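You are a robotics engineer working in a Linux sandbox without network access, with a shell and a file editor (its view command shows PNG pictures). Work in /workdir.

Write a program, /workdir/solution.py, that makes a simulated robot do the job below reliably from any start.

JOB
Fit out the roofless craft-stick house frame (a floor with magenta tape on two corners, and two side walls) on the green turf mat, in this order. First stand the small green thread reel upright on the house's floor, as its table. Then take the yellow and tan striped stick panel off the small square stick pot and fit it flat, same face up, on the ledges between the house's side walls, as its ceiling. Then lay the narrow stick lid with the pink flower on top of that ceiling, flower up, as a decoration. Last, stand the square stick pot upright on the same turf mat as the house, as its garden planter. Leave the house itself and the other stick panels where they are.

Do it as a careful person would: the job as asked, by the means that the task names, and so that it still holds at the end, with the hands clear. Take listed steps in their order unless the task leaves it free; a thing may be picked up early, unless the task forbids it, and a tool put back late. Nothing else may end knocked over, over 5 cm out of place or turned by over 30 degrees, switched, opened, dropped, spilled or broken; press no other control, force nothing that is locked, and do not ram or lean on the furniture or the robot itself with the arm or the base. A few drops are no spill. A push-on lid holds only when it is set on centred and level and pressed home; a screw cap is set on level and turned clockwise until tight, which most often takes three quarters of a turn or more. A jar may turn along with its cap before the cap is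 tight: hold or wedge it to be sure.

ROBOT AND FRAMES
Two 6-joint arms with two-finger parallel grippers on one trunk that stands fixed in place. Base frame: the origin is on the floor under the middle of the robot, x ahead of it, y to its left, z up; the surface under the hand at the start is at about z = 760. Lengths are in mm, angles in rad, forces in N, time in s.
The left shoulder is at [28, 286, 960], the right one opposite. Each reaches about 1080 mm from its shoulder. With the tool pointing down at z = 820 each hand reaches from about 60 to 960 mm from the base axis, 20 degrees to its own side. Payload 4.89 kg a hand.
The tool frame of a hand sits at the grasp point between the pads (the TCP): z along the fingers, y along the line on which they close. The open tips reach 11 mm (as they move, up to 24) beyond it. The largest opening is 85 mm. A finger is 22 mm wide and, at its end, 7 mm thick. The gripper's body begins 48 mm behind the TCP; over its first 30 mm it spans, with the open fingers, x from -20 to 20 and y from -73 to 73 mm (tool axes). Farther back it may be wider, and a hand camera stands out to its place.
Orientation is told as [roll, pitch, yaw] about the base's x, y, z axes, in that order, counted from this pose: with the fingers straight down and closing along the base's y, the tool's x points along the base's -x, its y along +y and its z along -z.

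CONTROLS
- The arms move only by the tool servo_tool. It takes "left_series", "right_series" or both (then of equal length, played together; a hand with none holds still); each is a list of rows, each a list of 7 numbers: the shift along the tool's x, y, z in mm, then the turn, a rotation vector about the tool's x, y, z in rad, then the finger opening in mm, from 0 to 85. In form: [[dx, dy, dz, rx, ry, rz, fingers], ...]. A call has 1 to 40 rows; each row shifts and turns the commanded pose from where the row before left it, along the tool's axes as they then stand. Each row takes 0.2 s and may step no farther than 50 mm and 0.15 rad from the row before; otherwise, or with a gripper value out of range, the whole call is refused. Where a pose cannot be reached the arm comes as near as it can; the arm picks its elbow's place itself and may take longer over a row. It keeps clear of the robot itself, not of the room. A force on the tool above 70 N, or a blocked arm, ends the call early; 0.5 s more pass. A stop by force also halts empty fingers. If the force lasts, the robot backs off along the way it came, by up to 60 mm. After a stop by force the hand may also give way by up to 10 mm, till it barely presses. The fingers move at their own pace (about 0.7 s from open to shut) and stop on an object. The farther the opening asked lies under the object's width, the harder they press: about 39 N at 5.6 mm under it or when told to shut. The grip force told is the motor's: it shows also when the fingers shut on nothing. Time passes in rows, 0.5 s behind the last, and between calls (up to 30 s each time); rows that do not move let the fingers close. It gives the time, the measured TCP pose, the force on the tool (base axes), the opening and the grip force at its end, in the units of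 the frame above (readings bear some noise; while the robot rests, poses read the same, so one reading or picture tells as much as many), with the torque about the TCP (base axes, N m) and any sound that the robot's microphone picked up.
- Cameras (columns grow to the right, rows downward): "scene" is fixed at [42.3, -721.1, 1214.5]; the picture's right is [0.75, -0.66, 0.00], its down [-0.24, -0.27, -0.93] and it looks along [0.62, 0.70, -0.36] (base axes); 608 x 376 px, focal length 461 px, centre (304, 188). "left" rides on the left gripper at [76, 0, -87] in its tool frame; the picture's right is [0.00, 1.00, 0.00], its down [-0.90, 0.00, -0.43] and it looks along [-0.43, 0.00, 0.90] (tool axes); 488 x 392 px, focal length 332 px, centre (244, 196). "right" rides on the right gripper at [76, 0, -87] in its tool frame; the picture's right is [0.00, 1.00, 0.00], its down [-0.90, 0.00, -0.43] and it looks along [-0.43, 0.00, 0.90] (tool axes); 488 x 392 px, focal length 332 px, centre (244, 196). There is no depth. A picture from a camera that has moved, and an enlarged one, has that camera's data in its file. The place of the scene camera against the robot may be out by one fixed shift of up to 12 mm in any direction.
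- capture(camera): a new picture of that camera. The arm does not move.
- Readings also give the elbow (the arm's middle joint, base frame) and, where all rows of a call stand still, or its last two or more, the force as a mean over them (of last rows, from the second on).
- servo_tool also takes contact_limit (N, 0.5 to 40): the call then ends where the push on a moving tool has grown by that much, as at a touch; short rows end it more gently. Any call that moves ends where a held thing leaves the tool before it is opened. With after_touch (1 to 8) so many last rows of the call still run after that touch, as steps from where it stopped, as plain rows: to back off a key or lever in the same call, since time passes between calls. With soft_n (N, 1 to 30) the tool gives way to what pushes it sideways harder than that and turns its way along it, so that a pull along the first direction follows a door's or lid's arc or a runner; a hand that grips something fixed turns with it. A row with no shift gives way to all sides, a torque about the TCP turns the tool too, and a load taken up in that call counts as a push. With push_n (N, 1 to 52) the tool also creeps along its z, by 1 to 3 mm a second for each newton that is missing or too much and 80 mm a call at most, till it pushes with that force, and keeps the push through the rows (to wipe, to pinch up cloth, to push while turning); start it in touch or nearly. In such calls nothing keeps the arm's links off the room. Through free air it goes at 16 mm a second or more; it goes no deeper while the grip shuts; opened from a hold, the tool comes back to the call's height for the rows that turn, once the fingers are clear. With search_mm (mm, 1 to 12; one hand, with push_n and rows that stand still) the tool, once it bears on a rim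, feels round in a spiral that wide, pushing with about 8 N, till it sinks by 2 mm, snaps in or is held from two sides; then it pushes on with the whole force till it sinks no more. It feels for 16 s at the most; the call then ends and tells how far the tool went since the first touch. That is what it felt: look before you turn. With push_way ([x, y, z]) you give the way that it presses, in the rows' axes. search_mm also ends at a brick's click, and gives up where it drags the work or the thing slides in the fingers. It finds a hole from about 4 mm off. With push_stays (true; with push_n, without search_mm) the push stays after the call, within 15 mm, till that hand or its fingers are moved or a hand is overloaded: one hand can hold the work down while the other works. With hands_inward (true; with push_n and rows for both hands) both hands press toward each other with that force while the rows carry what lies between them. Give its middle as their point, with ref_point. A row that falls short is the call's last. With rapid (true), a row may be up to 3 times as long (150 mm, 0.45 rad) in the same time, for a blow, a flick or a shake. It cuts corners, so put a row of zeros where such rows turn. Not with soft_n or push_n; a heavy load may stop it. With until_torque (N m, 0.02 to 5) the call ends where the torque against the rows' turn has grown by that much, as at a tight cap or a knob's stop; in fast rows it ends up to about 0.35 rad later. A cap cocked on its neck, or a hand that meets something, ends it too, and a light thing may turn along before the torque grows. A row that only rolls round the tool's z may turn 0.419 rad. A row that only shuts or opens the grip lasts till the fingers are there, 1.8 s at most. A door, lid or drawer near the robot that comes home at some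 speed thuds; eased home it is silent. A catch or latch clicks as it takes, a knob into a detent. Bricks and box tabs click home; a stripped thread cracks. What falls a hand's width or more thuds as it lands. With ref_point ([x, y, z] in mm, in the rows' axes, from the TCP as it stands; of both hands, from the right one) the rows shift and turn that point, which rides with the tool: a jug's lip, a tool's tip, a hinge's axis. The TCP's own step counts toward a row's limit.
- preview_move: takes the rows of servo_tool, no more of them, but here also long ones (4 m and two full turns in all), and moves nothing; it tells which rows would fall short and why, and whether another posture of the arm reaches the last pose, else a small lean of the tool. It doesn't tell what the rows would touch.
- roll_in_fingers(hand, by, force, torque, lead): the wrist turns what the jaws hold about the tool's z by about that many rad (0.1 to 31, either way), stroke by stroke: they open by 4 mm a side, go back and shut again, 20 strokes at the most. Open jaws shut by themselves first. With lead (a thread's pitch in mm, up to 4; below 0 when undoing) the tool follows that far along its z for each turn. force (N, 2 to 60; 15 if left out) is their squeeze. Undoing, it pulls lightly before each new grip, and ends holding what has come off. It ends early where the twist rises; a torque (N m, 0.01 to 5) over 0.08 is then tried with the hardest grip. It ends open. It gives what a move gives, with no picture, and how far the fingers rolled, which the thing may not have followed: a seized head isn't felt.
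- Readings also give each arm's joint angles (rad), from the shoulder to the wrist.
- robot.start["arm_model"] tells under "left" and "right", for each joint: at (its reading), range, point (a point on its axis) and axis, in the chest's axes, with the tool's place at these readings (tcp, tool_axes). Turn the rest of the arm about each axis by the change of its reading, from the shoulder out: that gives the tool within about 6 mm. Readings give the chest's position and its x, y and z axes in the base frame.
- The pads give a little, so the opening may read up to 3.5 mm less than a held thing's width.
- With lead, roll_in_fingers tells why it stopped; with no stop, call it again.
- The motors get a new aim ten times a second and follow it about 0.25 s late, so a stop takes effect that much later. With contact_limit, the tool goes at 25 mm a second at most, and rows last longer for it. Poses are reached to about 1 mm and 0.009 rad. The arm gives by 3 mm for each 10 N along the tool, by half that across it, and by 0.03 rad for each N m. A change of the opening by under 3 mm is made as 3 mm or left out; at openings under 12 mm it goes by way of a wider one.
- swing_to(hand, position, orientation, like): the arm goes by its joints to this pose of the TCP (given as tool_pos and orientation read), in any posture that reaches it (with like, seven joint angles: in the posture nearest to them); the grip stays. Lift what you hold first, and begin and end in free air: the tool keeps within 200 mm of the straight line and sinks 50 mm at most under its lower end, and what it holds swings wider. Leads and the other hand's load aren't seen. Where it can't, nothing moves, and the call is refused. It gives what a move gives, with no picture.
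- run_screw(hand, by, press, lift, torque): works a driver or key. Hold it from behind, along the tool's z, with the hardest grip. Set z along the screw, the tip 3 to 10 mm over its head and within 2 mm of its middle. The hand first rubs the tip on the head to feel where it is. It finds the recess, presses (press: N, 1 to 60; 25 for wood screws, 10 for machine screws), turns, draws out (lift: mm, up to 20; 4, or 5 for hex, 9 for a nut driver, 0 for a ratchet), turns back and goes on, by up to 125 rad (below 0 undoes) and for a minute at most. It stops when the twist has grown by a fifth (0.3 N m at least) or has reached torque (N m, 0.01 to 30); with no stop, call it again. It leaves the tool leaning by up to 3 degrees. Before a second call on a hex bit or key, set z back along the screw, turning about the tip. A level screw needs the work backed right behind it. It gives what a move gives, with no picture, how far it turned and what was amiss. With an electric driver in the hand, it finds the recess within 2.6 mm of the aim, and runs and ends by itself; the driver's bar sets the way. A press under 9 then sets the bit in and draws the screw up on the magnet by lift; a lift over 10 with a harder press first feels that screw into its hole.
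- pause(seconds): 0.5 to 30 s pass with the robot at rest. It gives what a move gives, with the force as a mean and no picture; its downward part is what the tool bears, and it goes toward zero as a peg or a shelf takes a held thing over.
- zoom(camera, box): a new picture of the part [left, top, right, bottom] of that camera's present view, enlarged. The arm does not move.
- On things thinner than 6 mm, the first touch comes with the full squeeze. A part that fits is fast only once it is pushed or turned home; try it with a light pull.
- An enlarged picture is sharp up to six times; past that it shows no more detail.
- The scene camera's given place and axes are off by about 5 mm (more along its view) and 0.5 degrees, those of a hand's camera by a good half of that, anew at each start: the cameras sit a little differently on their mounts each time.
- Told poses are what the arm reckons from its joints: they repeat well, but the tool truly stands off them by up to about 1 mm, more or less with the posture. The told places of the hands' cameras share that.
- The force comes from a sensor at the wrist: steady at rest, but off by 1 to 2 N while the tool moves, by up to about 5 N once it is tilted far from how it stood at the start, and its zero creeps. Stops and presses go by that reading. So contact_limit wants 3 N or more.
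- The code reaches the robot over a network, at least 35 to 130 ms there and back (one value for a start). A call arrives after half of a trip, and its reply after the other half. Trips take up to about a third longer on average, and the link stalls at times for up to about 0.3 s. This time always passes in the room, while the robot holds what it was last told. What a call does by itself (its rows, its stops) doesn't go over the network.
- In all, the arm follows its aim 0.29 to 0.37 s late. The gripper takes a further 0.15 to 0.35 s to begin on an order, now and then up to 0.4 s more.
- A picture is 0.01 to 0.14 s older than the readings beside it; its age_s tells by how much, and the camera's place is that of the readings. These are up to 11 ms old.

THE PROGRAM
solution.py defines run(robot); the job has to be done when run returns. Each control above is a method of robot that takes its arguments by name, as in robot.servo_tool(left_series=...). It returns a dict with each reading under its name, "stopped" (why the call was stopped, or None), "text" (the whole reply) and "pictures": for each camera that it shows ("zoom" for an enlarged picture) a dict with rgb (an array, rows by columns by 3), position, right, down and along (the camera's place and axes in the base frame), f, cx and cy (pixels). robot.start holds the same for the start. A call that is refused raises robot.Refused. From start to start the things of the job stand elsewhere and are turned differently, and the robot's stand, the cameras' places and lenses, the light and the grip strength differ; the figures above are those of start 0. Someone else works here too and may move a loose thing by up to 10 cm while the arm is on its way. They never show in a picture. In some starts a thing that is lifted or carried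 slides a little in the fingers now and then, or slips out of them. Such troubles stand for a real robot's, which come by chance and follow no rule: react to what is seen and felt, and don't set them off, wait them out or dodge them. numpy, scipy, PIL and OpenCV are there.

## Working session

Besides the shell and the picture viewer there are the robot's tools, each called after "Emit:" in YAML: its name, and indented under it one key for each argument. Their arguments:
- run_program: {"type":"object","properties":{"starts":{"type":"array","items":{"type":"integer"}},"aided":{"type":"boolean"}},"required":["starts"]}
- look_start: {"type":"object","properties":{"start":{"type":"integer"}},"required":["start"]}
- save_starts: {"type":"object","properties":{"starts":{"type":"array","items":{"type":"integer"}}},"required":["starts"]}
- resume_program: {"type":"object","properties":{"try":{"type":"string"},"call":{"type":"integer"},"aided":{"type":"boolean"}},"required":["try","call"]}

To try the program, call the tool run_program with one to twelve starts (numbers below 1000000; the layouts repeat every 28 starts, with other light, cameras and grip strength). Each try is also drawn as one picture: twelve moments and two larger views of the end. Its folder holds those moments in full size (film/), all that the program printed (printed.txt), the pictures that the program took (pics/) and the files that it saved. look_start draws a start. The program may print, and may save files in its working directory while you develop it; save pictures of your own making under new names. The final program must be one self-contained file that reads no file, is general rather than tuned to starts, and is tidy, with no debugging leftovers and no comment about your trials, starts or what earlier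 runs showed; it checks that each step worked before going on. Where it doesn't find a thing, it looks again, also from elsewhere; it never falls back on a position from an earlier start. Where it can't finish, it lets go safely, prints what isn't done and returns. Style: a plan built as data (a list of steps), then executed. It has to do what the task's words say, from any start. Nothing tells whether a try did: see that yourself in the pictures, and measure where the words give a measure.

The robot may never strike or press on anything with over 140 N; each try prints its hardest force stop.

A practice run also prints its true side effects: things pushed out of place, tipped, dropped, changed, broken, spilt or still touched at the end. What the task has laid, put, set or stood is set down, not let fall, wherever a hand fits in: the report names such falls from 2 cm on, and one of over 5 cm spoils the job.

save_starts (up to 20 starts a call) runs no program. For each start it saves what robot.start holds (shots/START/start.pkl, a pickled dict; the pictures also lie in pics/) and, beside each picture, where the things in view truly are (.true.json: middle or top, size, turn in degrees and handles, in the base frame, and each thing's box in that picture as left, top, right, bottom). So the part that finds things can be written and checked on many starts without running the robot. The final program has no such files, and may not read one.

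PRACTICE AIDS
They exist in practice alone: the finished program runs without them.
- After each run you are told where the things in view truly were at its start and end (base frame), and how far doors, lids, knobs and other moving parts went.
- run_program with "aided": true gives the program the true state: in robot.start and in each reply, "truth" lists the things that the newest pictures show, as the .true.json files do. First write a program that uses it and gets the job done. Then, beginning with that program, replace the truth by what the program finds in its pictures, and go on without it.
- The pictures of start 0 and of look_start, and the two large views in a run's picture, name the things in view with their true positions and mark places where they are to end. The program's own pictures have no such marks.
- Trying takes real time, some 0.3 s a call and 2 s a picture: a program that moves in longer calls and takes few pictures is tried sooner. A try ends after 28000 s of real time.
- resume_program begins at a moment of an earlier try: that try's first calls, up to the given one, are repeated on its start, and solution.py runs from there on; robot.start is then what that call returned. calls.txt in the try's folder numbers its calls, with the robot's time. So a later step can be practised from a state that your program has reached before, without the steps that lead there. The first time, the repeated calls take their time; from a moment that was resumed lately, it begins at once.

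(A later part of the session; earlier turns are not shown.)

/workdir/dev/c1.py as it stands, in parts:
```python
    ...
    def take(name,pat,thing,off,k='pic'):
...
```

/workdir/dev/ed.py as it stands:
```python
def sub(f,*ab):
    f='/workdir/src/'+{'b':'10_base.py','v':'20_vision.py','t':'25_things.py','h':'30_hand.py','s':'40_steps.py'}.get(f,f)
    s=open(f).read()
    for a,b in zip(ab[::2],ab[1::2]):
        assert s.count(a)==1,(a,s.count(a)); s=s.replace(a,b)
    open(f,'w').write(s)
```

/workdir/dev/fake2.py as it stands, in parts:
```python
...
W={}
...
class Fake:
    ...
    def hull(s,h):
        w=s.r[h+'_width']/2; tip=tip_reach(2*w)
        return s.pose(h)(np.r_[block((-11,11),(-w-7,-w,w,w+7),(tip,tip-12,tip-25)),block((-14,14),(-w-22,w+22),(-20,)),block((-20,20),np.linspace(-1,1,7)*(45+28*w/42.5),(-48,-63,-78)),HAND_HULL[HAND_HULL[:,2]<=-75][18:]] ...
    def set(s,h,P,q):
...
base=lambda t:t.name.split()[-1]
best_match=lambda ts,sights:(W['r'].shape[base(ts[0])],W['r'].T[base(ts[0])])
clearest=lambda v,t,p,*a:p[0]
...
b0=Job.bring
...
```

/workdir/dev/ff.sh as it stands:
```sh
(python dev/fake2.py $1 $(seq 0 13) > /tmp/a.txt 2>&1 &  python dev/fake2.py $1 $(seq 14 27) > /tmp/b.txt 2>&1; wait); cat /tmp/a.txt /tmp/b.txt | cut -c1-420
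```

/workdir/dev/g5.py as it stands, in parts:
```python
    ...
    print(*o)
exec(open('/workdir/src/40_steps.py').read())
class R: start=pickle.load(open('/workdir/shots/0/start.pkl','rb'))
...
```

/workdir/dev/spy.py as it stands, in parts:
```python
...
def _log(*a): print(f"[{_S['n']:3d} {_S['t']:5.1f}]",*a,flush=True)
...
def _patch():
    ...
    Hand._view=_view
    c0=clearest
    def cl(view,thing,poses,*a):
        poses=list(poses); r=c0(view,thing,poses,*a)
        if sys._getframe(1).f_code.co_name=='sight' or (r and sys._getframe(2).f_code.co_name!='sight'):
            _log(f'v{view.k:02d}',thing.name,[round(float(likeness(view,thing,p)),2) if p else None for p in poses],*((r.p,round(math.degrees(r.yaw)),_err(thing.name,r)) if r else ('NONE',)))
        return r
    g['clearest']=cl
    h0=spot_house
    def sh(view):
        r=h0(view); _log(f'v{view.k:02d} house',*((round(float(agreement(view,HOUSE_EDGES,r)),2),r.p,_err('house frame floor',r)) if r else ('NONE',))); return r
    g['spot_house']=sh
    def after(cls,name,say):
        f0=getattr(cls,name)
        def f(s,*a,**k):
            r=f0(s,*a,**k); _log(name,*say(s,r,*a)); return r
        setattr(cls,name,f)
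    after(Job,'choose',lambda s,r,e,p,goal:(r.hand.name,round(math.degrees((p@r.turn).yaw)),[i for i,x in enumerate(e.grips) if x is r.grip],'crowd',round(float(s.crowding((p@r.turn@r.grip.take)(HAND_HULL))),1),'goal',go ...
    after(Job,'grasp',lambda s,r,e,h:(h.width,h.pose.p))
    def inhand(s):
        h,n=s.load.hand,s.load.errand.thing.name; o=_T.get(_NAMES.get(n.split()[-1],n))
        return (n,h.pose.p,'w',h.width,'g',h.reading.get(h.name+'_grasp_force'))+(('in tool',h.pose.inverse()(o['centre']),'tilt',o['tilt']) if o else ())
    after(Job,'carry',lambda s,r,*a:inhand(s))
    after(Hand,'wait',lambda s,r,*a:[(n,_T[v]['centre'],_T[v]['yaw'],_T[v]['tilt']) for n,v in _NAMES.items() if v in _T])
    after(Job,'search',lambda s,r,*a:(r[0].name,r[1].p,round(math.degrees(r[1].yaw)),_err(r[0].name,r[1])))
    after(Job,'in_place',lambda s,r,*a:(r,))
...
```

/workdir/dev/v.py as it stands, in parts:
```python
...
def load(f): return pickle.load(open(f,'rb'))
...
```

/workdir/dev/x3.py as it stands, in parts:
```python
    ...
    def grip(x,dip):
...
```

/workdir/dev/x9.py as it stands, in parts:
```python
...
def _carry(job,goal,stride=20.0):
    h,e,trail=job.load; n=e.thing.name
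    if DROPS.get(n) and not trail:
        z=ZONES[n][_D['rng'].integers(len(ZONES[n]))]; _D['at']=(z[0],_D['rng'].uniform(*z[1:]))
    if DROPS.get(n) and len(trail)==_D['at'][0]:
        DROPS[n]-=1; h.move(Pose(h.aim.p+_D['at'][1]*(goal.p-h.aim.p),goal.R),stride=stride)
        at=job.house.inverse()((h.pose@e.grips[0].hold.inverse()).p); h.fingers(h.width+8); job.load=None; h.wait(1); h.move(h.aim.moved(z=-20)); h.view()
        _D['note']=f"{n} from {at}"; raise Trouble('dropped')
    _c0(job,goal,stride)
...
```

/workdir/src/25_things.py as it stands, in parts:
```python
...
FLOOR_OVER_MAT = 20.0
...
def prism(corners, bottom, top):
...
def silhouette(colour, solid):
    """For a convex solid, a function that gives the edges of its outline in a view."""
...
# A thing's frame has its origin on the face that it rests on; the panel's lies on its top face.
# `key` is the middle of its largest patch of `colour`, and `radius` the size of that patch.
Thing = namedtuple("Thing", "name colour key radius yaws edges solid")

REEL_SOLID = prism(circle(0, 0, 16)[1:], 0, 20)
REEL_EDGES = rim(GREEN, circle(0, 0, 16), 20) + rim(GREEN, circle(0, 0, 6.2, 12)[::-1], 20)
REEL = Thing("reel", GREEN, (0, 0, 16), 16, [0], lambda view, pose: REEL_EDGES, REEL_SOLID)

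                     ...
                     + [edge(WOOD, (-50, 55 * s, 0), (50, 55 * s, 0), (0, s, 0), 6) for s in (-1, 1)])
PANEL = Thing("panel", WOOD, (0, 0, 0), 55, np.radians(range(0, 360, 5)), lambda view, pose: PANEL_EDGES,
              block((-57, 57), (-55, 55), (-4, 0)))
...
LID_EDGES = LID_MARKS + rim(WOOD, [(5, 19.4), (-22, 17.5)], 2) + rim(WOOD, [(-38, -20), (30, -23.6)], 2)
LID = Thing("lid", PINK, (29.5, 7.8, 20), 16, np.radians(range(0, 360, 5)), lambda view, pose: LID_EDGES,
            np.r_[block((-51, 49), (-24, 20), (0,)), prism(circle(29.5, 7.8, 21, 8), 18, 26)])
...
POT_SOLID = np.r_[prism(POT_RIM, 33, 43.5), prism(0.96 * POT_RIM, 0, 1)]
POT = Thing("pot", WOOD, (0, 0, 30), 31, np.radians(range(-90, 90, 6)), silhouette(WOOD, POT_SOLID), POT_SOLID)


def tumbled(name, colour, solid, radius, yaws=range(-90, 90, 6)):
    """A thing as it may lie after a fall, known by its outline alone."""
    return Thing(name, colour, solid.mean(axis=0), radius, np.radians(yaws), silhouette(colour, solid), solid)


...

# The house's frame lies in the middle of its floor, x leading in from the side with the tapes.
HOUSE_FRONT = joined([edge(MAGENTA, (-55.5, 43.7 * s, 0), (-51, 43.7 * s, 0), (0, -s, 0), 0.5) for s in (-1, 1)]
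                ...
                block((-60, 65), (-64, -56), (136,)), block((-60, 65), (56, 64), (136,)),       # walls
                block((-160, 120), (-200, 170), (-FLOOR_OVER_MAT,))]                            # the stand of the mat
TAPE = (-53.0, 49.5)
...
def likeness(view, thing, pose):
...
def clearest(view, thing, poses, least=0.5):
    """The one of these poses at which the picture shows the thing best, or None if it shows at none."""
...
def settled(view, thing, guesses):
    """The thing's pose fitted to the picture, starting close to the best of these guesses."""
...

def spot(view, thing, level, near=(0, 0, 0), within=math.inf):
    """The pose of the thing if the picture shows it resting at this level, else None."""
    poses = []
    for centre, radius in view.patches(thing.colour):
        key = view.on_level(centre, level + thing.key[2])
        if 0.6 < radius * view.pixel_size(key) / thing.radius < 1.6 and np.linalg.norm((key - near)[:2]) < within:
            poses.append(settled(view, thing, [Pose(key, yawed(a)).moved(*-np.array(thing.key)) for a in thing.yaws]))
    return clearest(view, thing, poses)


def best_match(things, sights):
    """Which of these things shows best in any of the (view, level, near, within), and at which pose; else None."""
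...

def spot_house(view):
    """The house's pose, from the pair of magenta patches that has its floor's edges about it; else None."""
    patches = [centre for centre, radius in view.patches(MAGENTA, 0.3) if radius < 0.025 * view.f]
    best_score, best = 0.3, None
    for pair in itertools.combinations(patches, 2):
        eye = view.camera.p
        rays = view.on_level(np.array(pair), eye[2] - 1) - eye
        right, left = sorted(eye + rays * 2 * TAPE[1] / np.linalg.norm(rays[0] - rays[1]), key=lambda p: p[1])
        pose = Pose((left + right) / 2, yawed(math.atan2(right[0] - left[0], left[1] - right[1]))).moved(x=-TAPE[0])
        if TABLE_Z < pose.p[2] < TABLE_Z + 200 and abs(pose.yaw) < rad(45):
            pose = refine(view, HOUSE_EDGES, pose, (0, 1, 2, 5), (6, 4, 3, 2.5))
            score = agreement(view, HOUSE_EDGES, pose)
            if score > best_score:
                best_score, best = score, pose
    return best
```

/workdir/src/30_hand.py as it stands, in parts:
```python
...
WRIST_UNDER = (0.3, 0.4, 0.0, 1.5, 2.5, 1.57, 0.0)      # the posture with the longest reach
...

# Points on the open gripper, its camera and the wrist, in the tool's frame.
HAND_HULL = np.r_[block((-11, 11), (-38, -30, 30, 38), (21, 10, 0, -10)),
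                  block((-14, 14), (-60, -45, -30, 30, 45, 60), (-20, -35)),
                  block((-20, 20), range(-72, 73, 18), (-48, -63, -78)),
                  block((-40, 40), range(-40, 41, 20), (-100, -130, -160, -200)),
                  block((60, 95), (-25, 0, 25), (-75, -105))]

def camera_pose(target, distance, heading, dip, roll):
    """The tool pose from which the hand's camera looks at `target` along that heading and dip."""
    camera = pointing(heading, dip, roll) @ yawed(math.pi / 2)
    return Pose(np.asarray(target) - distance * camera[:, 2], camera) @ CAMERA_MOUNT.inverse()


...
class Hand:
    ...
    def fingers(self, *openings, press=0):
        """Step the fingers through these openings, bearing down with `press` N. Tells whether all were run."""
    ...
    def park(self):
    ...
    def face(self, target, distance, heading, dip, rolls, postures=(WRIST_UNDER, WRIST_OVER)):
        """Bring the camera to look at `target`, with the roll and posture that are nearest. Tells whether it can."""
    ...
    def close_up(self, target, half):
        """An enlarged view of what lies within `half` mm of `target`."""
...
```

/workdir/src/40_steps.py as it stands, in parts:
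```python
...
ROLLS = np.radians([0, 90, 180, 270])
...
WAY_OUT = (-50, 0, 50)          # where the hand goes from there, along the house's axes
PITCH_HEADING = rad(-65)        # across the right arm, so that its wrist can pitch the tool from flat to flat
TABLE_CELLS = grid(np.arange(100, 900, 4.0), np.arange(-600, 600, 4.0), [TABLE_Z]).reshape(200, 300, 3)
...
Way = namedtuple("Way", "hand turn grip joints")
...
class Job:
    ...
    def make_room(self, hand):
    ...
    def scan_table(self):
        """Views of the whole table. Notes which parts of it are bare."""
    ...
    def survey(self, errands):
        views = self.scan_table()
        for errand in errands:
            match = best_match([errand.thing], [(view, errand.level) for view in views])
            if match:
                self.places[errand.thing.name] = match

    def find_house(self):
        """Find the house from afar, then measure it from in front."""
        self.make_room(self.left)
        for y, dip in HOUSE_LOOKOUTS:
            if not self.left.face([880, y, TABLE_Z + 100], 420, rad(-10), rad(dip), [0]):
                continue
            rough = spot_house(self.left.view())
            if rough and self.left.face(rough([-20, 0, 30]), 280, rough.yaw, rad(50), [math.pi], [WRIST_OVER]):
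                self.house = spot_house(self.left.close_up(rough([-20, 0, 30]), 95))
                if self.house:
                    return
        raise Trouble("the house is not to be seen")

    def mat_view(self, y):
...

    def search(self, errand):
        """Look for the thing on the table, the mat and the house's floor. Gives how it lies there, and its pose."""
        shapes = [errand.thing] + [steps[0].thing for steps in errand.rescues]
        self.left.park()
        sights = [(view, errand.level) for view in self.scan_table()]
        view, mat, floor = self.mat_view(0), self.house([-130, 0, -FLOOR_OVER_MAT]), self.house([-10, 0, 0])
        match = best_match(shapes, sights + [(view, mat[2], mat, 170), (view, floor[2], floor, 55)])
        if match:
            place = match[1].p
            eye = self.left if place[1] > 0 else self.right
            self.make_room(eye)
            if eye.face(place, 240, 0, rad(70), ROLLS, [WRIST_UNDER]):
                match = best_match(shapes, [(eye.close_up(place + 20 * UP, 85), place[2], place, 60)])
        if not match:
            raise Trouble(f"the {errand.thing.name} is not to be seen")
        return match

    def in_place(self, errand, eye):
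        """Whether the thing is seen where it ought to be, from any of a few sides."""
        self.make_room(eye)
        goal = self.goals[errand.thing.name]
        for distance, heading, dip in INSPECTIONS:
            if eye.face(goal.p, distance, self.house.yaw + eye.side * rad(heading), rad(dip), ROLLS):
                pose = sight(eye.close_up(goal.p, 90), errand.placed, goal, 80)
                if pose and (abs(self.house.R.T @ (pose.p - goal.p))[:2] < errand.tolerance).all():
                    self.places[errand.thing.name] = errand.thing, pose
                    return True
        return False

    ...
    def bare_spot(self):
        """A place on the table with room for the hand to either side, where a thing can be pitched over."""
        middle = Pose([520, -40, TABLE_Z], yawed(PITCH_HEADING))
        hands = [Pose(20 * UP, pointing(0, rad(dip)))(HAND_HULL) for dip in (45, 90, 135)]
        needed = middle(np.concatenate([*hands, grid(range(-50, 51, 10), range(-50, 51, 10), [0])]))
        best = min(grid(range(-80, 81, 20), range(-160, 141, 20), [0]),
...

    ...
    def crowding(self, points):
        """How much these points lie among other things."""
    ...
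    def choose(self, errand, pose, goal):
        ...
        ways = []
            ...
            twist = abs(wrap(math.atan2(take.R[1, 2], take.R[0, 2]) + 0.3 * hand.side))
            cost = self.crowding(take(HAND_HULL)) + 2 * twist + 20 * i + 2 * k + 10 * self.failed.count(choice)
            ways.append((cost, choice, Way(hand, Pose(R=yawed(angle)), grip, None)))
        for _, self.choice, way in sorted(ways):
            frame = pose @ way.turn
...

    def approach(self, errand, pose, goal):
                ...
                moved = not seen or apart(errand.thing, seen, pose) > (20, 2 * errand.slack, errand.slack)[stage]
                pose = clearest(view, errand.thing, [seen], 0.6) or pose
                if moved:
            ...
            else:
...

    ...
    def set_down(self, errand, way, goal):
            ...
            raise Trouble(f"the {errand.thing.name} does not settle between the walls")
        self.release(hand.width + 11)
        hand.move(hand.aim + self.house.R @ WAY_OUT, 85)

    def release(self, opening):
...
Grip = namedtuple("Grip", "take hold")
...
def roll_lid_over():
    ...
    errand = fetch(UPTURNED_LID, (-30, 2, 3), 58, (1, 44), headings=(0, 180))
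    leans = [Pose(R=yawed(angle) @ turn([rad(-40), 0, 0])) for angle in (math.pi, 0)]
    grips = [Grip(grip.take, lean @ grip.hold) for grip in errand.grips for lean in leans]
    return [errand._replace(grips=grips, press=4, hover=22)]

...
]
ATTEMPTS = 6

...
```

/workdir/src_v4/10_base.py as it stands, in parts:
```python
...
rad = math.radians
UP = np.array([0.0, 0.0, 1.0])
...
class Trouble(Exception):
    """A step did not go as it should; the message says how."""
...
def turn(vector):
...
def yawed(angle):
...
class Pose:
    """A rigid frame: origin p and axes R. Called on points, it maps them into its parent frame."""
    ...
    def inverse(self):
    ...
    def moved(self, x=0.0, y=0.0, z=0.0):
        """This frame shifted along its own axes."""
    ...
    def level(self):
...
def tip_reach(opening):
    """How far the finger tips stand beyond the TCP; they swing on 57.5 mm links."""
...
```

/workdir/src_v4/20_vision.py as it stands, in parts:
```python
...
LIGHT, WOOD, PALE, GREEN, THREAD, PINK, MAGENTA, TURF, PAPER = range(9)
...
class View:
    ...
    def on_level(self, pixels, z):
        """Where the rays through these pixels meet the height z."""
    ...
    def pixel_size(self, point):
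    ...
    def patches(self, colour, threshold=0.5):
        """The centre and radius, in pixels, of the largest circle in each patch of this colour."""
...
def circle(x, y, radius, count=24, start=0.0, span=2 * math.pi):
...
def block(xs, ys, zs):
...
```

View /workdir/view/a.png

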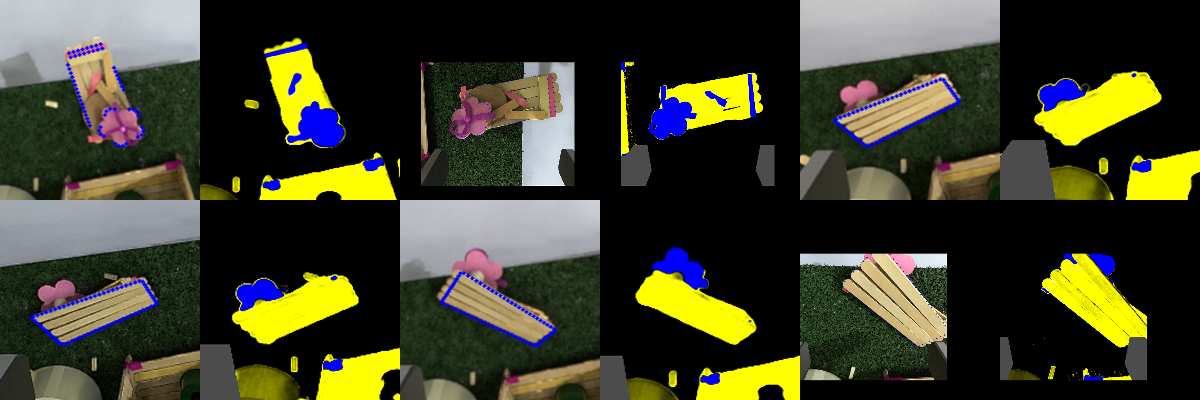

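```bash
cd /workdir && python - <<'EOF'
import pickle,glob
for r in ('037_start1','037_start4','037_start7'):
    last={}
    for f in sorted(glob.glob(f'/workdir/runs/{r}/v*.pkl'),key=lambda f:int(f.split('/v')[-1][:-4])):
        T=pickle.load(open(f,'rb'))['truth']
        for n,o in T.items():
            if n in('flower lid','square stick pot','green thread reel','striped stick panel') or 'top of' in n or 'tape' in n or 'chip' in n or 'craft' in n: continue
            c=o.get('centre',o.get('top'))
            if n in last and max(abs(a-b) for a,b in zip(c,last[n]))>3: print(r,f[-8:],n,last[n],c,o.get('size'))
            last[n]=c
print([ (n,o.get('centre'),o.get('size')) for n,o in T.items() if 'panel' in n or 'stand' in n])
EOF
grep -h choose runs/036_start*/log.txt | awk '{for(i=1;i<=NF;i++) if($i=="crowd") print int($(i+1))}' | sort -n | uniq -c | awk '{printf "%s×%s ", $2,$1}'
```

```text
037_start7 /v53.pkl house frame floor [895.0, 38.0, 857.0] [885.0, 44.0, 857.0] [100.0, 104.0]
037_start7 /v53.pkl house frame ledges [895.0, 38.0, 928.0] [885.0, 44.0, 928.0] [113.0, 120.0]
037_start7 /v53.pkl stick house frame [895.0, 38.0, 915.0] [885.0, 44.0, 915.0] [129.0, 120.0, 156.0]
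037_start7 v127.pkl woven stick panel [1065.0, 108.0, 880.0] [1059.0, 111.0, 867.0] [111.0, 176.0, 5.0]
[('striped stick panel', [887.0, 45.0, 930.0], [110.0, 114.0, 4.0]), ('top of the striped panel', None, [100.0, 100.0]), ('roof panel', [972.0, -191.0, 895.0], [121.0, 121.0, 4.0]), ('pen stand with a star', [759.0, 342.0, 802.0], [110.0, 83.0, 84.0]), ('skewer panel', [897.0, 157.0, 840.0], [88.0, 107.0, 7.0]), ('woven stick panel', [1059.0, 111.0, 867.0], [111.0, 176.0, 5.0]), ('small brown stand', [894.0, 337.0, 797.0], [120.0, 156.0, 74.0]), ('stick stand with bows', [935.0, 312.0, 896.0], [93.0, 89.0, 117.0])]
0×1 1×4 2×28 3×11 4×2 5×2 6×2 7×1 8×1 9×1 10×2 11×7 13×3 15×1 
```

```bash
cd /workdir && python - <<'EOF'
import pickle,glob
for r in ('037_start1','037_start4','037_start7','037_start8','036_start44'):
    last=None
    for f in sorted(glob.glob(f'/workdir/runs/{r}/v*.pkl'),key=lambda f:int(f.split('/v')[-1][:-4])):
        o=pickle.load(open(f,'rb'))['truth'].get('woven stick panel')
        s=o and (o['centre'],o['yaw'],o['tilt'])
        if s!=last: print(r,f[-8:],s)
        last=s
EOF
grep -E "choose|lower|STOP" runs/037_start4/log.txt | tail -12 | cut -c1-150; ls runs/037_start4/film | head -20
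```

```text
037_start4 /v95.pkl ([1005.0, 164.0, 835.0], -79.0, 6)
037_start7 /v19.pkl ([1065.0, 108.0, 880.0], -82.0, 29)
037_start7 v127.pkl ([1059.0, 111.0, 867.0], -80.0, 20)
037_start8 /v12.pkl ([1015.0, 108.0, 881.0], -82.0, 29)
037_start8 /v23.pkl ([1015.0, 108.0, 880.0], -82.0, 29)
036_start44 /v52.pkl ([1065.0, 108.0, 880.0], -82.0, 28)
[149 241.5] choose right -21 [0] crowd 9.3 goal [845.6  87.3 932.3] house err [ 0.6 -0.7  0.3] 0.2 tilt None
[157 257.2] lower False [666.2  86.9 854.4] [0.2, -0.4, 1.3]
[163 271.2] lower True [814.5  83.7 956.4] [0.6, 0.0, 1.3]
[186 304.5] choose left -90 [0] crowd 11.3 goal [744.3 171.2 837.3] house err [ 0.6 -0.7  0.3] 0.2 tilt None
[200 327.4] STOP servo_tool  [645.2, 162.6, 896.0] [0.6, 0.2, 0.6] 64.8 ['heard: thud']
[222 356.8] choose left 11 [0] crowd 12.1 goal [744.3 171.2 837.3] house err [ 0.6 -0.7  0.3] 0.2 tilt None
[255 401.2] choose right -26 [0] crowd 15.6 goal [460. -60. 760.] house err [ 0.6 -0.7  0.3] 0.2 tilt None
[270 431.4] lower True [459.4 -59.  800.9] [0.3, 0.2, 0.4]
[273 437.2] choose right -65 [0] crowd 0.4 goal [460. -60. 760.] house err [ 0.6 -0.7  0.3] 0.2 tilt None
[287 460.0] lower True [465.  -69.6 787.6] [1.2, 2.0, 0.7]
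[310 501.4] choose left 19 [0] crowd 15.2 goal [743.6 179.2 837.3] house err [ 0.6 -0.7  0.3] 0.2 tilt None
[325 528.2] lower True [744.8 180.  875.4] [1.2, -0.2, 1.6]
00_0s.png
01_23s.png
02_46s.png
03_79s.png
04_105s.png
05_139s.png
06_173s.png
07_217s.png
08_274s.png
09_362s.png
10_452s.png
11_538s.png
```

```bash
cd /workdir && awk '/search tipped pot/{f=1} f' runs/037_start5/log.txt | grep -vE "overview|\[0\.[0-9]+\] " | head -22 | cut -c1-140; echo; awk '/search tipped pot/{f=1} f' runs/037_start0/log.txt | grep -E "search|choose|STOP|carry|grasp|wait|lower" | head -22 | sed -E "s/wait .*\('pot/wait (pot/; s/STOP.*measured one/STOP/" | cut -c1-150
```

```text
[202 347.1] search tipped pot [657.   88.4 760. ] 22 true [660.0, 81.0, 789.0] -67.0 tilt 90
[202 347.1] choose right 22 [3] crowd 11.3 goal [520. -40. 760.] house err [1.7 1.5 1.8] 0.3 tilt None
[207 357.3] v67 tipped pot [0.74, 0.74] [661.8  80.8 760. ] 22 true [660.0, 81.0, 789.0] -67.0 tilt 90
[209 359.3] v68 tipped pot [0.67, 0.67] [661.8  80.5 760. ] 23 true [660.0, 81.0, 789.0] -67.0 tilt 90
[211 362.0] v69 tipped pot [0.72, 0.72] [661.9  80.2 760. ] 23 true [660.0, 81.0, 789.0] -67.0 tilt 90
[212 366.8] fingers True 44.7
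[212 366.8] grasp 44.7 [661.8  81.8 799.2]
[213 367.9] carry tipped pot [661.4  81.5 823.2] w 44.7 g 22.5 in tool [ 1.1 10.8  4.3] tilt 77
[214 369.0] carry tipped pot [661.6  81.6 861. ] w 44.7 g 22.7 in tool [ 1.1 11.   4.1] tilt 77
[215 372.1] carry tipped pot [521.4 -39.5 861.3] w 44.7 g 22.4 in tool [ 1.8 10.4  3.5] tilt 77
[216 373.6] carry tipped pot [521.3 -40.2 811.1] w 44.7 g 21.9 in tool [ 1.9 10.1  4.3] tilt 77
[217 376.4] lower True [521.2 -40.2 798.7] [-0.7, 0.0, 0.4]
[218 377.9] fingers True 55.6
[220 381.6] choose right -65 [0] crowd 0.5 goal [520. -40. 760.] house err [1.7 1.5 1.8] 0.3 tilt None
[224 388.0] v70 tipped pot [0.18, 0.53] [515.9 -18.5 760. ] -68 true [508.0, -18.0, 789.0] -159.0 tilt 90
[224 388.0] choose right -65 [0] crowd 0.5 goal [520. -40. 760.] house err [1.7 1.5 1.8] 0.3 tilt None
[228 391.0] v71 tipped pot [0.18, 0.54] [515.9 -18.4 760. ] -68 true [508.0, -18.0, 789.0] -159.0 tilt 90
[228 391.0] choose right -65 [0] crowd 0.5 goal [520. -40. 760.] house err [1.7 1.5 1.8] 0.3 tilt None
[232 394.0] v72 tipped pot [0.17, 0.55] [515.9 -18.5 760. ] -68 true [508.0, -18.0, 789.0] -159.0 tilt 90
[232 394.0] choose right -65 [0] crowd 0.5 goal [520. -40. 760.] house err [1.7 1.5 1.8] 0.3 tilt None
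[236 397.0] v73 tipped pot [0.18, 0.56] [516.  -18.5 760. ] -68 true [508.0, -18.0, 789.0] -159.0 tilt 90
[236 397.0] choose right -65 [0] crowd 0.5 goal [520. -40. 760.] house err [1.7 1.5 1.8] 0.3 tilt None

[220 391.2] search tipped pot [596.8  94.7 760. ] -64 true [605.0, 98.0, 787.0] 26.0 tilt 90
[220 391.2] choose right -64 [3] crowd 12.1 goal [440. -40. 760.] house err [-1.   0.1  4. ] -0.1 tilt None
[230 412.1] grasp 44.4 [599.4  94.4 797.9]
[231 413.3] carry tipped pot [599.6  94.4 823.1] w 44.4 g 23.5 in tool [-6.4  8.9  5.5] tilt 78
[232 414.4] carry tipped pot [599.3  94.3 860.4] w 44.4 g 22.8 in tool [-6.7  8.9  4.8] tilt 78
[233 417.2] carry tipped pot [441.9 -40.  859.9] w 44.4 g 22.8 in tool [-6.1  9.5  4.4] tilt 78
[234 418.7] carry tipped pot [441.1 -39.4 810.4] w 44.4 g 22.6 in tool [-7.   9.5  4.8] tilt 78
[235 421.5] lower True [441.3 -39.5 797.2] [1.0, 0.7, 0.5]
[238 426.6] choose right -65 [0] crowd 0.4 goal [440. -40. 760.] house err [-1.   0.1  4. ] -0.1 tilt None
[242 433.8] choose right -80 [0] crowd 0.4 goal [440. -40. 760.] house err [-1.   0.1  4. ] -0.1 tilt None
[251 446.3] grasp 73.3 [435.8   0.5 802.7]
[252 447.4] carry tipped pot [435.9   0.  826.8] w 73.3 g 36.7 in tool [-7.2 -0.1  8. ] tilt 90
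[253 450.6] STOP [444.1, -45.5, 827.5] [0.5, 0.9, 1.4] 30.4 []
[254 452.1] wait (pot', [420.0, -60.0, 783.0], 16.0, 0)
[256 459.4] lower True [435.1   1.  805.2] [2.3, 0.2, -1.4]
[276 497.8] search tipped pot [403.2 -27.2 760. ] -88 true [411.0, -27.0, 787.0] 3.0 tilt 90
[276 497.8] choose right -88 [1] crowd 16.1 goal [560. -20. 760.] house err [-1.   0.1  4. ] -0.1 tilt None
```

```bash
cd /workdir && cp -r src src_v5 && cat > /tmp/e6.py <<'EOF'
exec(open('/workdir/dev/ed.py').read())
def cut(path,a,b,new):
    s=open(path).read(); i=s.index(a); j=s.index(b,i); open(path,'w').write(s[:i]+new+s[j:])
T='/workdir/src/25_things.py'; S='/workdir/src/40_steps.py'; H='/workdir/src/30_hand.py'
sub('t','''# `key` is the middle of its largest patch of `colour`, and `radius` the size of that patch.
Thing = namedtuple("Thing", "name colour key radius yaws edges solid")
''','''# `key` is the middle of its largest patch of `colour`, and `radii` the sizes which that patch may have.
Thing = namedtuple("Thing", "name colour key radii yaws edges solid")
Match = namedtuple("Match", "likeness thing pose")
''','(0, 0, 16), 16, [0]','(0, 0, 16), (9.5, 26), [0]','(0, 0, 0), 55, np','(0, 0, 0), (33, 88), np',
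'(29.5, 7.8, 20), 16, np','(29.5, 7.8, 20), (9.5, 26), np','(0, 0, 30), 31, np','(0, 0, 30), (18, 50), np',
'''block((-160, 120), (-200, 170), (-FLOOR_OVER_MAT,))]                            # the stand of the mat''',
'''block((-160, 120), (-200, 170), (-FLOOR_OVER_MAT - 8,))]                        # the stand of the mat''')
cut(T,'def tumbled(',"# The house's frame lies",'''def tumbled(name, colour, solid, radii):
    """A thing as it may lie after a fall, known by its outline alone."""
    yaws = np.radians(range(-90, 90, 6))
    return Thing(name, colour, solid.mean(axis=0), radii, yaws, silhouette(colour, solid), solid)


TIPPED_REEL = tumbled("tipped reel", THREAD, prism(circle(16, 0, 15)[1:], -10, 10)[:, ::-1], (6.5, 18))
TIPPED_POT = tumbled("tipped pot", WOOD, block((-21, 21), (-32, 32), (0, 61)), (15, 42))
UPTURNED_POT = tumbled("upturned pot", WOOD, POT_SOLID * [1, -1, -1] + 43.5 * UP, (18, 50))

# It rests aslant on its flower, which peeps out under the high side.
UPTURNED_LID_SOLID = np.array([(-49, 18, 1), (-49, -14.5, 14), (48, -21, 27), (48, 23, 10)])
UPTURNED_LID = Thing("upturned lid", PINK, (31, -23, 8), (3, 18), LID.yaws, silhouette(WOOD, UPTURNED_LID_SOLID),
                     UPTURNED_LID_SOLID)

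''')
cut(T,'def spot(view','def spot_house','''def matches(view, things, level, near=(0, 0, 0), within=math.inf, least=0.5):
    """Where the picture shows any of these things resting at this level."""
    for thing in things:
        for centre, radius in view.patches(thing.colour):
            key = view.on_level(centre, level + thing.key[2])
            if thing.radii[0] < radius * view.pixel_size(key) < thing.radii[1] and math.dist(key[:2], near[:2]) < within:
                pose = settled(view, thing, [Pose(key, yawed(a)).moved(*-np.array(thing.key)) for a in thing.yaws])
                match = Match(likeness(view, thing, pose), thing, pose)
                if match.likeness > least:
                    yield match


def best_first(found):
    return sorted(found, key=lambda match: -match.likeness)


def sight(view, thing, expected, within, least=0.5):
    """The pose of a thing that ought to be at `expected`, or None if the picture doesn't show it thereabouts."""
    elsewhere = [match.pose for match in matches(view, [thing], expected.p[2], expected.p, within)]
    return clearest(view, thing, [settled(view, thing, [expected]), *elsewhere], least)


''')
cut(H,'# Points on the open gripper','def camera_pose','''
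def hand_hull(opening):
    """Points on the gripper, its camera and the wrist, in the tool's frame."""
    half, sides = opening / 2, np.array([-1, 1])
    return np.r_[block((-11, 11), np.r_[sides * half, sides * (half + 7)], tip_reach(opening) - np.arange(0, 31, 10)),
                 block((-14, 14), np.r_[sides * half, sides * (half + 22)], (-20, -35)),
                 block((-20, 20), np.linspace(-1, 1, 9) * (45 + 0.66 * half), (-48, -63, -78)),
                 block((-40, 40), range(-40, 41, 20), (-100, -130, -160, -200)),
                 block((60, 95), (-25, 0, 25), (-75, -105))]


''')
cut(S,'''            match = best_match([errand.thing], [(view''','    def find_house','''            found = best_first(match for view in views for match in matches(view, [errand.thing], errand.level))
            if found:
                self.places[errand.thing.name] = errand.thing, found[0].pose

''')
cut(S,'    def search(self','    def in_place','''    def candidates(self, shapes, level):
        """What looks like any of these shapes at their usual level, on the mat or on the house's floor."""
        self.left.park()
        views = self.scan_table() + [self.mat_view(0)]
        floor = self.house.p[2]
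        for height, front, back, half_width in ((level, -900, -150, 700), (floor - FLOOR_OVER_MAT, -175, -55, 200),
                                                (floor, -55, 55, 55)):
            middle = self.house([(front + back) / 2, 0, 0])
            for view in views:
                for match in matches(view, shapes, height, middle, half_width + 40, least=0.4):
                    x, y, _ = self.house.inverse()(match.pose.p)
                    if front < x < back and abs(y) < half_width:
                        yield match

    def search(self, errand):
        """Look for the thing all over, then closely at the likeliest places. Gives how it lies, and its pose."""
        shapes = [errand.thing] + [steps[0].thing for steps in errand.rescues]
        places = [match.pose.p for match in best_first(self.candidates(shapes, errand.level))]
        places = [p for k, p in enumerate(places) if all(math.dist(p, better) > 30 for better in places[:k])]
        for place in places[:4]:
            eye = self.left if place[1] > 0 else self.right
            self.make_room(eye)
            if any(eye.face(place, 240, 0, rad(dip), ROLLS, [WRIST_UNDER]) for dip in (80, 70, 60)):
                found = best_first(matches(eye.close_up(place + 20 * UP, 85), shapes, place[2], place, 70))
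                if found:
                    return found[0].thing, found[0].pose
        raise Trouble(f"the {errand.thing.name} is not to be seen")

''')
sub('s','(HAND_HULL) for dip','(hand_hull(70)) for dip',
'''            cost = self.crowding(take(HAND_HULL)) + 2 * twist + 20 * i + 2 * k + 10 * self.failed.count(choice)
            ways.append((cost, choice, Way(hand, Pose(R=yawed(angle)), grip, None)))
''','''            crowding = self.crowding(take(hand_hull(errand.opening)))
            cost = crowding + 2 * twist + 20 * i + 2 * k + 10 * self.failed.count(choice)
            if crowding < TOUCHING:
                ways.append((cost, choice, Way(hand, Pose(R=yawed(angle)), grip, None)))
''','''PITCH_HEADING =''','''TOUCHING = 130.0                # the crowding at which the hand would meet something
PITCH_HEADING =''',
'pose = clearest(view, errand.thing, [seen], 0.6) or pose','pose = clearest(view, errand.thing, [seen], 0.5 if moved else 0.6) or pose',
'self.release(hand.width + 11)','self.release(min(hand.width + 11, 85))','ATTEMPTS = 6','ATTEMPTS = 8',
'''    leans = [Pose(R=yawed(angle) @ turn([rad(-40), 0, 0])) for angle in (math.pi, 0)]
    grips = [Grip(grip.take, lean @ grip.hold) for grip in errand.grips for lean in leans]
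''','''    sways = [Pose(36 * abs(math.sin(angle)) * UP, turn([angle, 0, 0])) for angle in np.radians([0, 20, -20])]
    leans = [Pose(R=yawed(angle) @ turn([rad(-40), 0, 0])) for angle in (math.pi, 0)]
    grips = [Grip(sway @ grip.take, lean @ grip.hold) for sway in sways for grip in errand.grips for lean in leans]
''')
sub('../dev/spy.py','(p@r.turn@r.grip.take)(HAND_HULL)','(p@r.turn@r.grip.take)(hand_hull(e.opening))',
"    h0=spot_house\n","""    b0=best_first
    def bf(found):
        r=b0(found); _log('best',*[f'| {m.thing.name} {m.likeness:.2f} {np.round(m.pose.p)}' for m in r[:5]]); return r
    g['best_first']=bf
    h0=spot_house
""")
sub('../dev/fake2.py',"HAND_HULL[HAND_HULL[:,2]<=-75][18:]","hand_hull(60)[-52:]",
"best_match=lambda ts,sights:(W['r'].shape[base(ts[0])],W['r'].T[base(ts[0])])","matches=lambda v,ts,*a,**k:[Match(1,W['r'].shape[base(ts[0])],W['r'].T[base(ts[0])])]")
sub('../dev/x9.py','h.fingers(h.width+8)','h.fingers(min(85,h.width+8))')
EOF
python /tmp/e6.py; awk 'length>120{print FILENAME": "FNR": "length}' src/*.py; bash dev/ff.sh 0 | sed 's/ | LwallL.*//' | cut -c1-120 | paste - - ; echo; bash dev/ff.sh 100 | sed -E 's/\| (table|mat)\/lid -([0-9]|1[01]) \[[^]]*\]//g' | grep -E "\||'|EXC" | cut -c1-300
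```

```text
src/25_things.py: 111: 121
0 589 re:l-20 pa:l0 li:r125/0 po:l-90 	1 596 re:l-20 pa:l0 li:r21/0 po:l-90 
2 628 re:l-20 pa:l0 li:r-166/2 po:l-90 	3 578 re:l10 pa:l0 li:r-136/0 po:l-90  | cap/reel -1 [ 610. -136.  789.]
4 584 re:l10 pa:l0 li:r156/0 po:l-90 	5 630 re:l-20 pa:l0 li:r86/2 po:l-90 
6 579 re:l-60 pa:l0 li:r-50/0 po:l-90 	7 609 re:l0 pa:l0 li:r22/0 po:l-90 
8 598 re:l-20 pa:l0 li:r31/0 po:l-90 	9 590 re:l-40 pa:l0 li:r137/0 po:l-90 
10 626 re:l-20 pa:l0 li:r-119/2 po:l-90 	11 624 re:l-20 pa:l0 li:r165/2 po:l-90 
12 623 re:r10 pa:l0 li:r42/1 po:l-90  | cap/reel 1 [ 648. -187.  783.]	13 605 re:l-20 pa:l0 li:r38/0 po:l-90 
14 588 re:l-10 pa:l0 li:r-168/0 po:l-90 	15 577 re:l-20 pa:l0 li:r-78/0 po:l-90 
16 596 re:l-20 pa:l0 li:r81/0 po:l-90 	17 588 re:l-20 pa:l0 li:r-49/5 po:l-90 
18 582 re:l-20 pa:l0 li:r-99/0 po:l-90 	19 587 re:l-20 pa:l0 li:r-47/0 po:l-90 
20 588 re:l-20 pa:l0 li:r118/0 po:l-90 	21 578 re:l0 pa:l0 li:r-54/0 po:l-90 
22 590 re:l-20 pa:l0 li:r91/0 po:l-90 	23 606 re:r0 pa:l0 li:r129/1 po:l-90 
24 591 re:l-70 pa:l0 li:r174/0 po:l-90 	25 597 re:l-20 pa:l0 li:r57/0 po:l-90 
26 586 re:l-20 pa:l0 li:r-128/0 po:l-90 	27 589 re:l-30 pa:l0 li:r138/0 po:l-90 

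5 1571 <treel [-200  19 -97]> <ulid [-308 -124 -97]> <tpot [-235  75 -97]>  | cap/lid -4 [638. -79. 782.] 
15 1464 <treel [-234  55 -97]> <ulid [-196 -97 -97]> ['lay the lid on the ceiling: no arm can take the upturned lid where it lies and bring it to its place', 'lay the lid on the ceiling; stand the pot on the turf mat']
17 1450 <treel [-403 -86 -97]> <ulid [-269 -114 -97]> <tpot [-216 140 -97]>  | cap/lid -6 [689. -15. 785.] 
21 1642 <treel [-205  52 -97]> <ulid [-364 -70 -97]> <upot [-121 -39 -20]>  | cap/lid -6 [569. -51. 786.] 
22 1509 <treel [-332  22 -97]> <ulid [-237 -81 -97]> <tpot [-287  73 -97]>  | cap/lid -3 [651. -90. 786.] 
24 862 <treel [-177  16 -97]> ["stand the reel on the house's floor: no arm can take the tipped reel where it lies and bring it to its place", "stand the reel on the house's floor; fit the panel on the ledges; lay the lid on the ceiling; stand the pot on the turf mat"]
26 1558 <treel [-104  30 -20]> <ulid [-220  72 -97]> <tpot [-200  32 -97]>  | pot/lid -7 [670. 126. 796.] 
```

```bash
cd /workdir && cat > /tmp/e7.py <<'EOF'
exec(open('/workdir/dev/ed.py').read())
sub('h','''    half, sides = opening / 2, np.array([-1, 1])
    return np.r_[block((-11, 11), np.r_[sides * half, sides * (half + 7)], tip_reach(opening) - np.arange(0, 31, 10)),
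                 block((-14, 14), np.r_[sides * half, sides * (half + 22)], (-20, -35)),
''','''    half = opening / 2
    return np.r_[block((-11, 11), np.kron([-1, 1], half + np.array([0, 8])), tip_reach(opening) - np.arange(0, 31, 10)),
                 block((-14, 14), np.kron([-1, 1], half + np.array([0, 14, 28])), (-20, -35)),
''')
sub('t','''            if thing.radii[0] < radius * view.pixel_size(key) < thing.radii[1] and math.dist(key[:2], near[:2]) < within:
''','''            size = radius * view.pixel_size(key)
            if thing.radii[0] < size < thing.radii[1] and math.dist(key[:2], near[:2]) < within:
''')
EOF
python /tmp/e7.py; awk 'length>120{print FILENAME": "FNR": "length}' src/*.py; bash dev/ff.sh 0 | sed 's/ | LwallL.*//' | cut -c1-120 | paste - - ; for k in 1 2 3; do bash dev/ff.sh $k | sed 's/ | LwallL[^|]*//' | grep -E "\||'|EXC" | cut -c1-260; done
```

```text
0 589 re:l-20 pa:l0 li:r125/0 po:l-90 	1 596 re:l-20 pa:l0 li:r21/0 po:l-90 
2 628 re:l-20 pa:l0 li:r-166/2 po:l-90 	3 581 re:l-50 pa:l0 li:r-136/0 po:l-90 
4 584 re:l10 pa:l0 li:r156/0 po:l-90 	5 630 re:l-20 pa:l0 li:r86/2 po:l-90 
6 579 re:l-60 pa:l0 li:r-50/0 po:l-90 	7 609 re:l0 pa:l0 li:r22/0 po:l-90 
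8 598 re:l-20 pa:l0 li:r31/0 po:l-90 	9 590 re:l-40 pa:l0 li:r137/0 po:l-90 
10 626 re:l-20 pa:l0 li:r-119/2 po:l-90 	11 624 re:l-20 pa:l0 li:r165/2 po:l-90 
12 623 re:r10 pa:l0 li:r42/1 po:l-90  | cap/reel 1 [ 648. -187.  783.]	13 605 re:l-20 pa:l0 li:r38/0 po:l-90 
14 588 re:l-10 pa:l0 li:r-168/0 po:l-90 	15 577 re:l-20 pa:l0 li:r-78/0 po:l-90 
16 596 re:l-20 pa:l0 li:r81/0 po:l-90 	17 588 re:l-20 pa:l0 li:r-49/5 po:l-90 
18 582 re:l-20 pa:l0 li:r-99/0 po:l-90 	19 587 re:l-20 pa:l0 li:r-47/0 po:l-90 
20 588 re:l-20 pa:l0 li:r118/0 po:l-90 	21 578 re:l0 pa:l0 li:r-54/0 po:l-90 
22 590 re:l-20 pa:l0 li:r91/0 po:l-90 	23 606 re:r0 pa:l0 li:r129/1 po:l-90 
24 591 re:l-70 pa:l0 li:r174/0 po:l-90 	25 597 re:l-20 pa:l0 li:r57/0 po:l-90 
26 586 re:l-20 pa:l0 li:r-128/0 po:l-90 	27 589 re:l-30 pa:l0 li:r138/0 po:l-90 
0 632 re:l-20 re:l-10 pa:l0 li:r125/0 li:r125/0 po:l-90 po:l7  | cap/reel 6 [ 530. -190.  786.]
3 619 re:l-50 re:l-50 pa:l0 li:r-136/0 li:r-136/0 po:l-90 po:l-90  | cap/reel 6 [648. -32. 783.]
1 774 re:l-20 re:l20 pa:l0 li:r21/0 li:l21/0 po:l7 po:l7 po:l-90 ['stand the pot on the turf mat: the fingers did not close on the pot as they should']
12 668 re:r10 re:r-50 pa:l0 li:r42/1 li:r42/1 po:l-90 po:l-90  | lid/reel 7 [ 611. -224.  783.]
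13 782 re:l-20 re:l-20 pa:l0 li:r38/0 li:l38/0 po:l7 po:l7 po:l-90 ['stand the pot on the turf mat: the fingers did not close on the pot as they should']
1 786 re:l-20 re:l-20 pa:l0 li:r21/0 li:l21/0 po:l7 po:l7 po:l-173 ['stand the pot on the turf mat: the fingers did not close on the pot as they should'] | mat/pot 3 [655. 177. 803.]
6 621 re:l-60 re:l-70 pa:l0 li:r-50/0 li:r-50/0 po:l-90 po:l7  | pot/lid 6 [492.  96. 785.]
```

```bash
cd /workdir && ls && cat mk.sh && wc -l src/* && cat src/10_base.py
```

```text
__pycache__
dev
mk.sh
pics
runs
shots
solution.py
src
src_v1
src_v2
src_v3
src_v4
src_v5
start0
view
#!/bin/bash
cd /workdir; if [ "$1" = final ]; then cat src/*.py > solution.py; else cat src/*.py dev/spy.py > solution.py; fi; python -m py_compile solution.py
   85 src/10_base.py
  172 src/20_vision.py
  143 src/25_things.py
  263 src/30_hand.py
  489 src/40_steps.py
 1152 total
"""Fit out the craft-stick house: reel on its floor, panel on its ledges, lid on the panel, pot on the mat."""
import itertools
import math
from collections import namedtuple
from contextlib import suppress

import cv2
import numpy as np
from scipy import ndimage, optimize
from scipy.spatial.transform import Rotation

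rad = math.radians
UP = np.array([0.0, 0.0, 1.0])
TOOL_DOWN = np.diag([-1.0, 1.0, -1.0])


class Trouble(Exception):
    """A step did not go as it should; the message says how."""


# ---------------------------------------------------------------- geometry

def turn(vector):
    return Rotation.from_rotvec(vector).as_matrix()


def turn_vector(matrix):
    return Rotation.from_matrix(matrix).as_rotvec()


def yawed(angle):
    return turn([0.0, 0.0, angle])


def wrap(angle, period=2 * math.pi):
    return (angle + period / 2) % period - period / 2


def squared_up(matrix):
    u, _, v = np.linalg.svd(matrix)
    return u @ v


class Pose:
    """A rigid frame: origin p and axes R. Called on points, it maps them into its parent frame."""

    def __init__(self, p=(0, 0, 0), R=np.eye(3)):
        self.p, self.R = np.array(p, float), np.array(R, float)

    def __call__(self, points):
        return np.asarray(points, float) @ self.R.T + self.p

    def __matmul__(self, other):
        return Pose(self(other.p), self.R @ other.R)

    def __add__(self, shift):
        return Pose(self.p + shift, self.R)

    def inverse(self):
        return Pose(-self.R.T @ self.p, self.R.T)

    def moved(self, x=0.0, y=0.0, z=0.0):
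        """This frame shifted along its own axes."""
        return Pose(self([x, y, z]), self.R)

    @property
    def yaw(self):
        return math.atan2(self.R[1, 0], self.R[0, 0])

    @property
    def tilt(self):
        return math.acos(np.clip(self.R[2, 2], -1, 1))

    def level(self):
        return Pose(self.p, yawed(self.yaw))


def pointing(heading, dip, roll=math.pi):
    """Tool axes with the fingers toward `heading`, `dip` under the horizon; roll pi puts the camera on top."""
    return yawed(heading) @ turn([0.0, dip - math.pi / 2, 0.0]) @ TOOL_DOWN @ yawed(roll)


def tip_reach(opening):
    """How far the finger tips stand beyond the TCP; they swing on 57.5 mm links."""
    return math.sqrt(57.5 ** 2 - (opening / 2 - 5.7) ** 2) - 33.0
```

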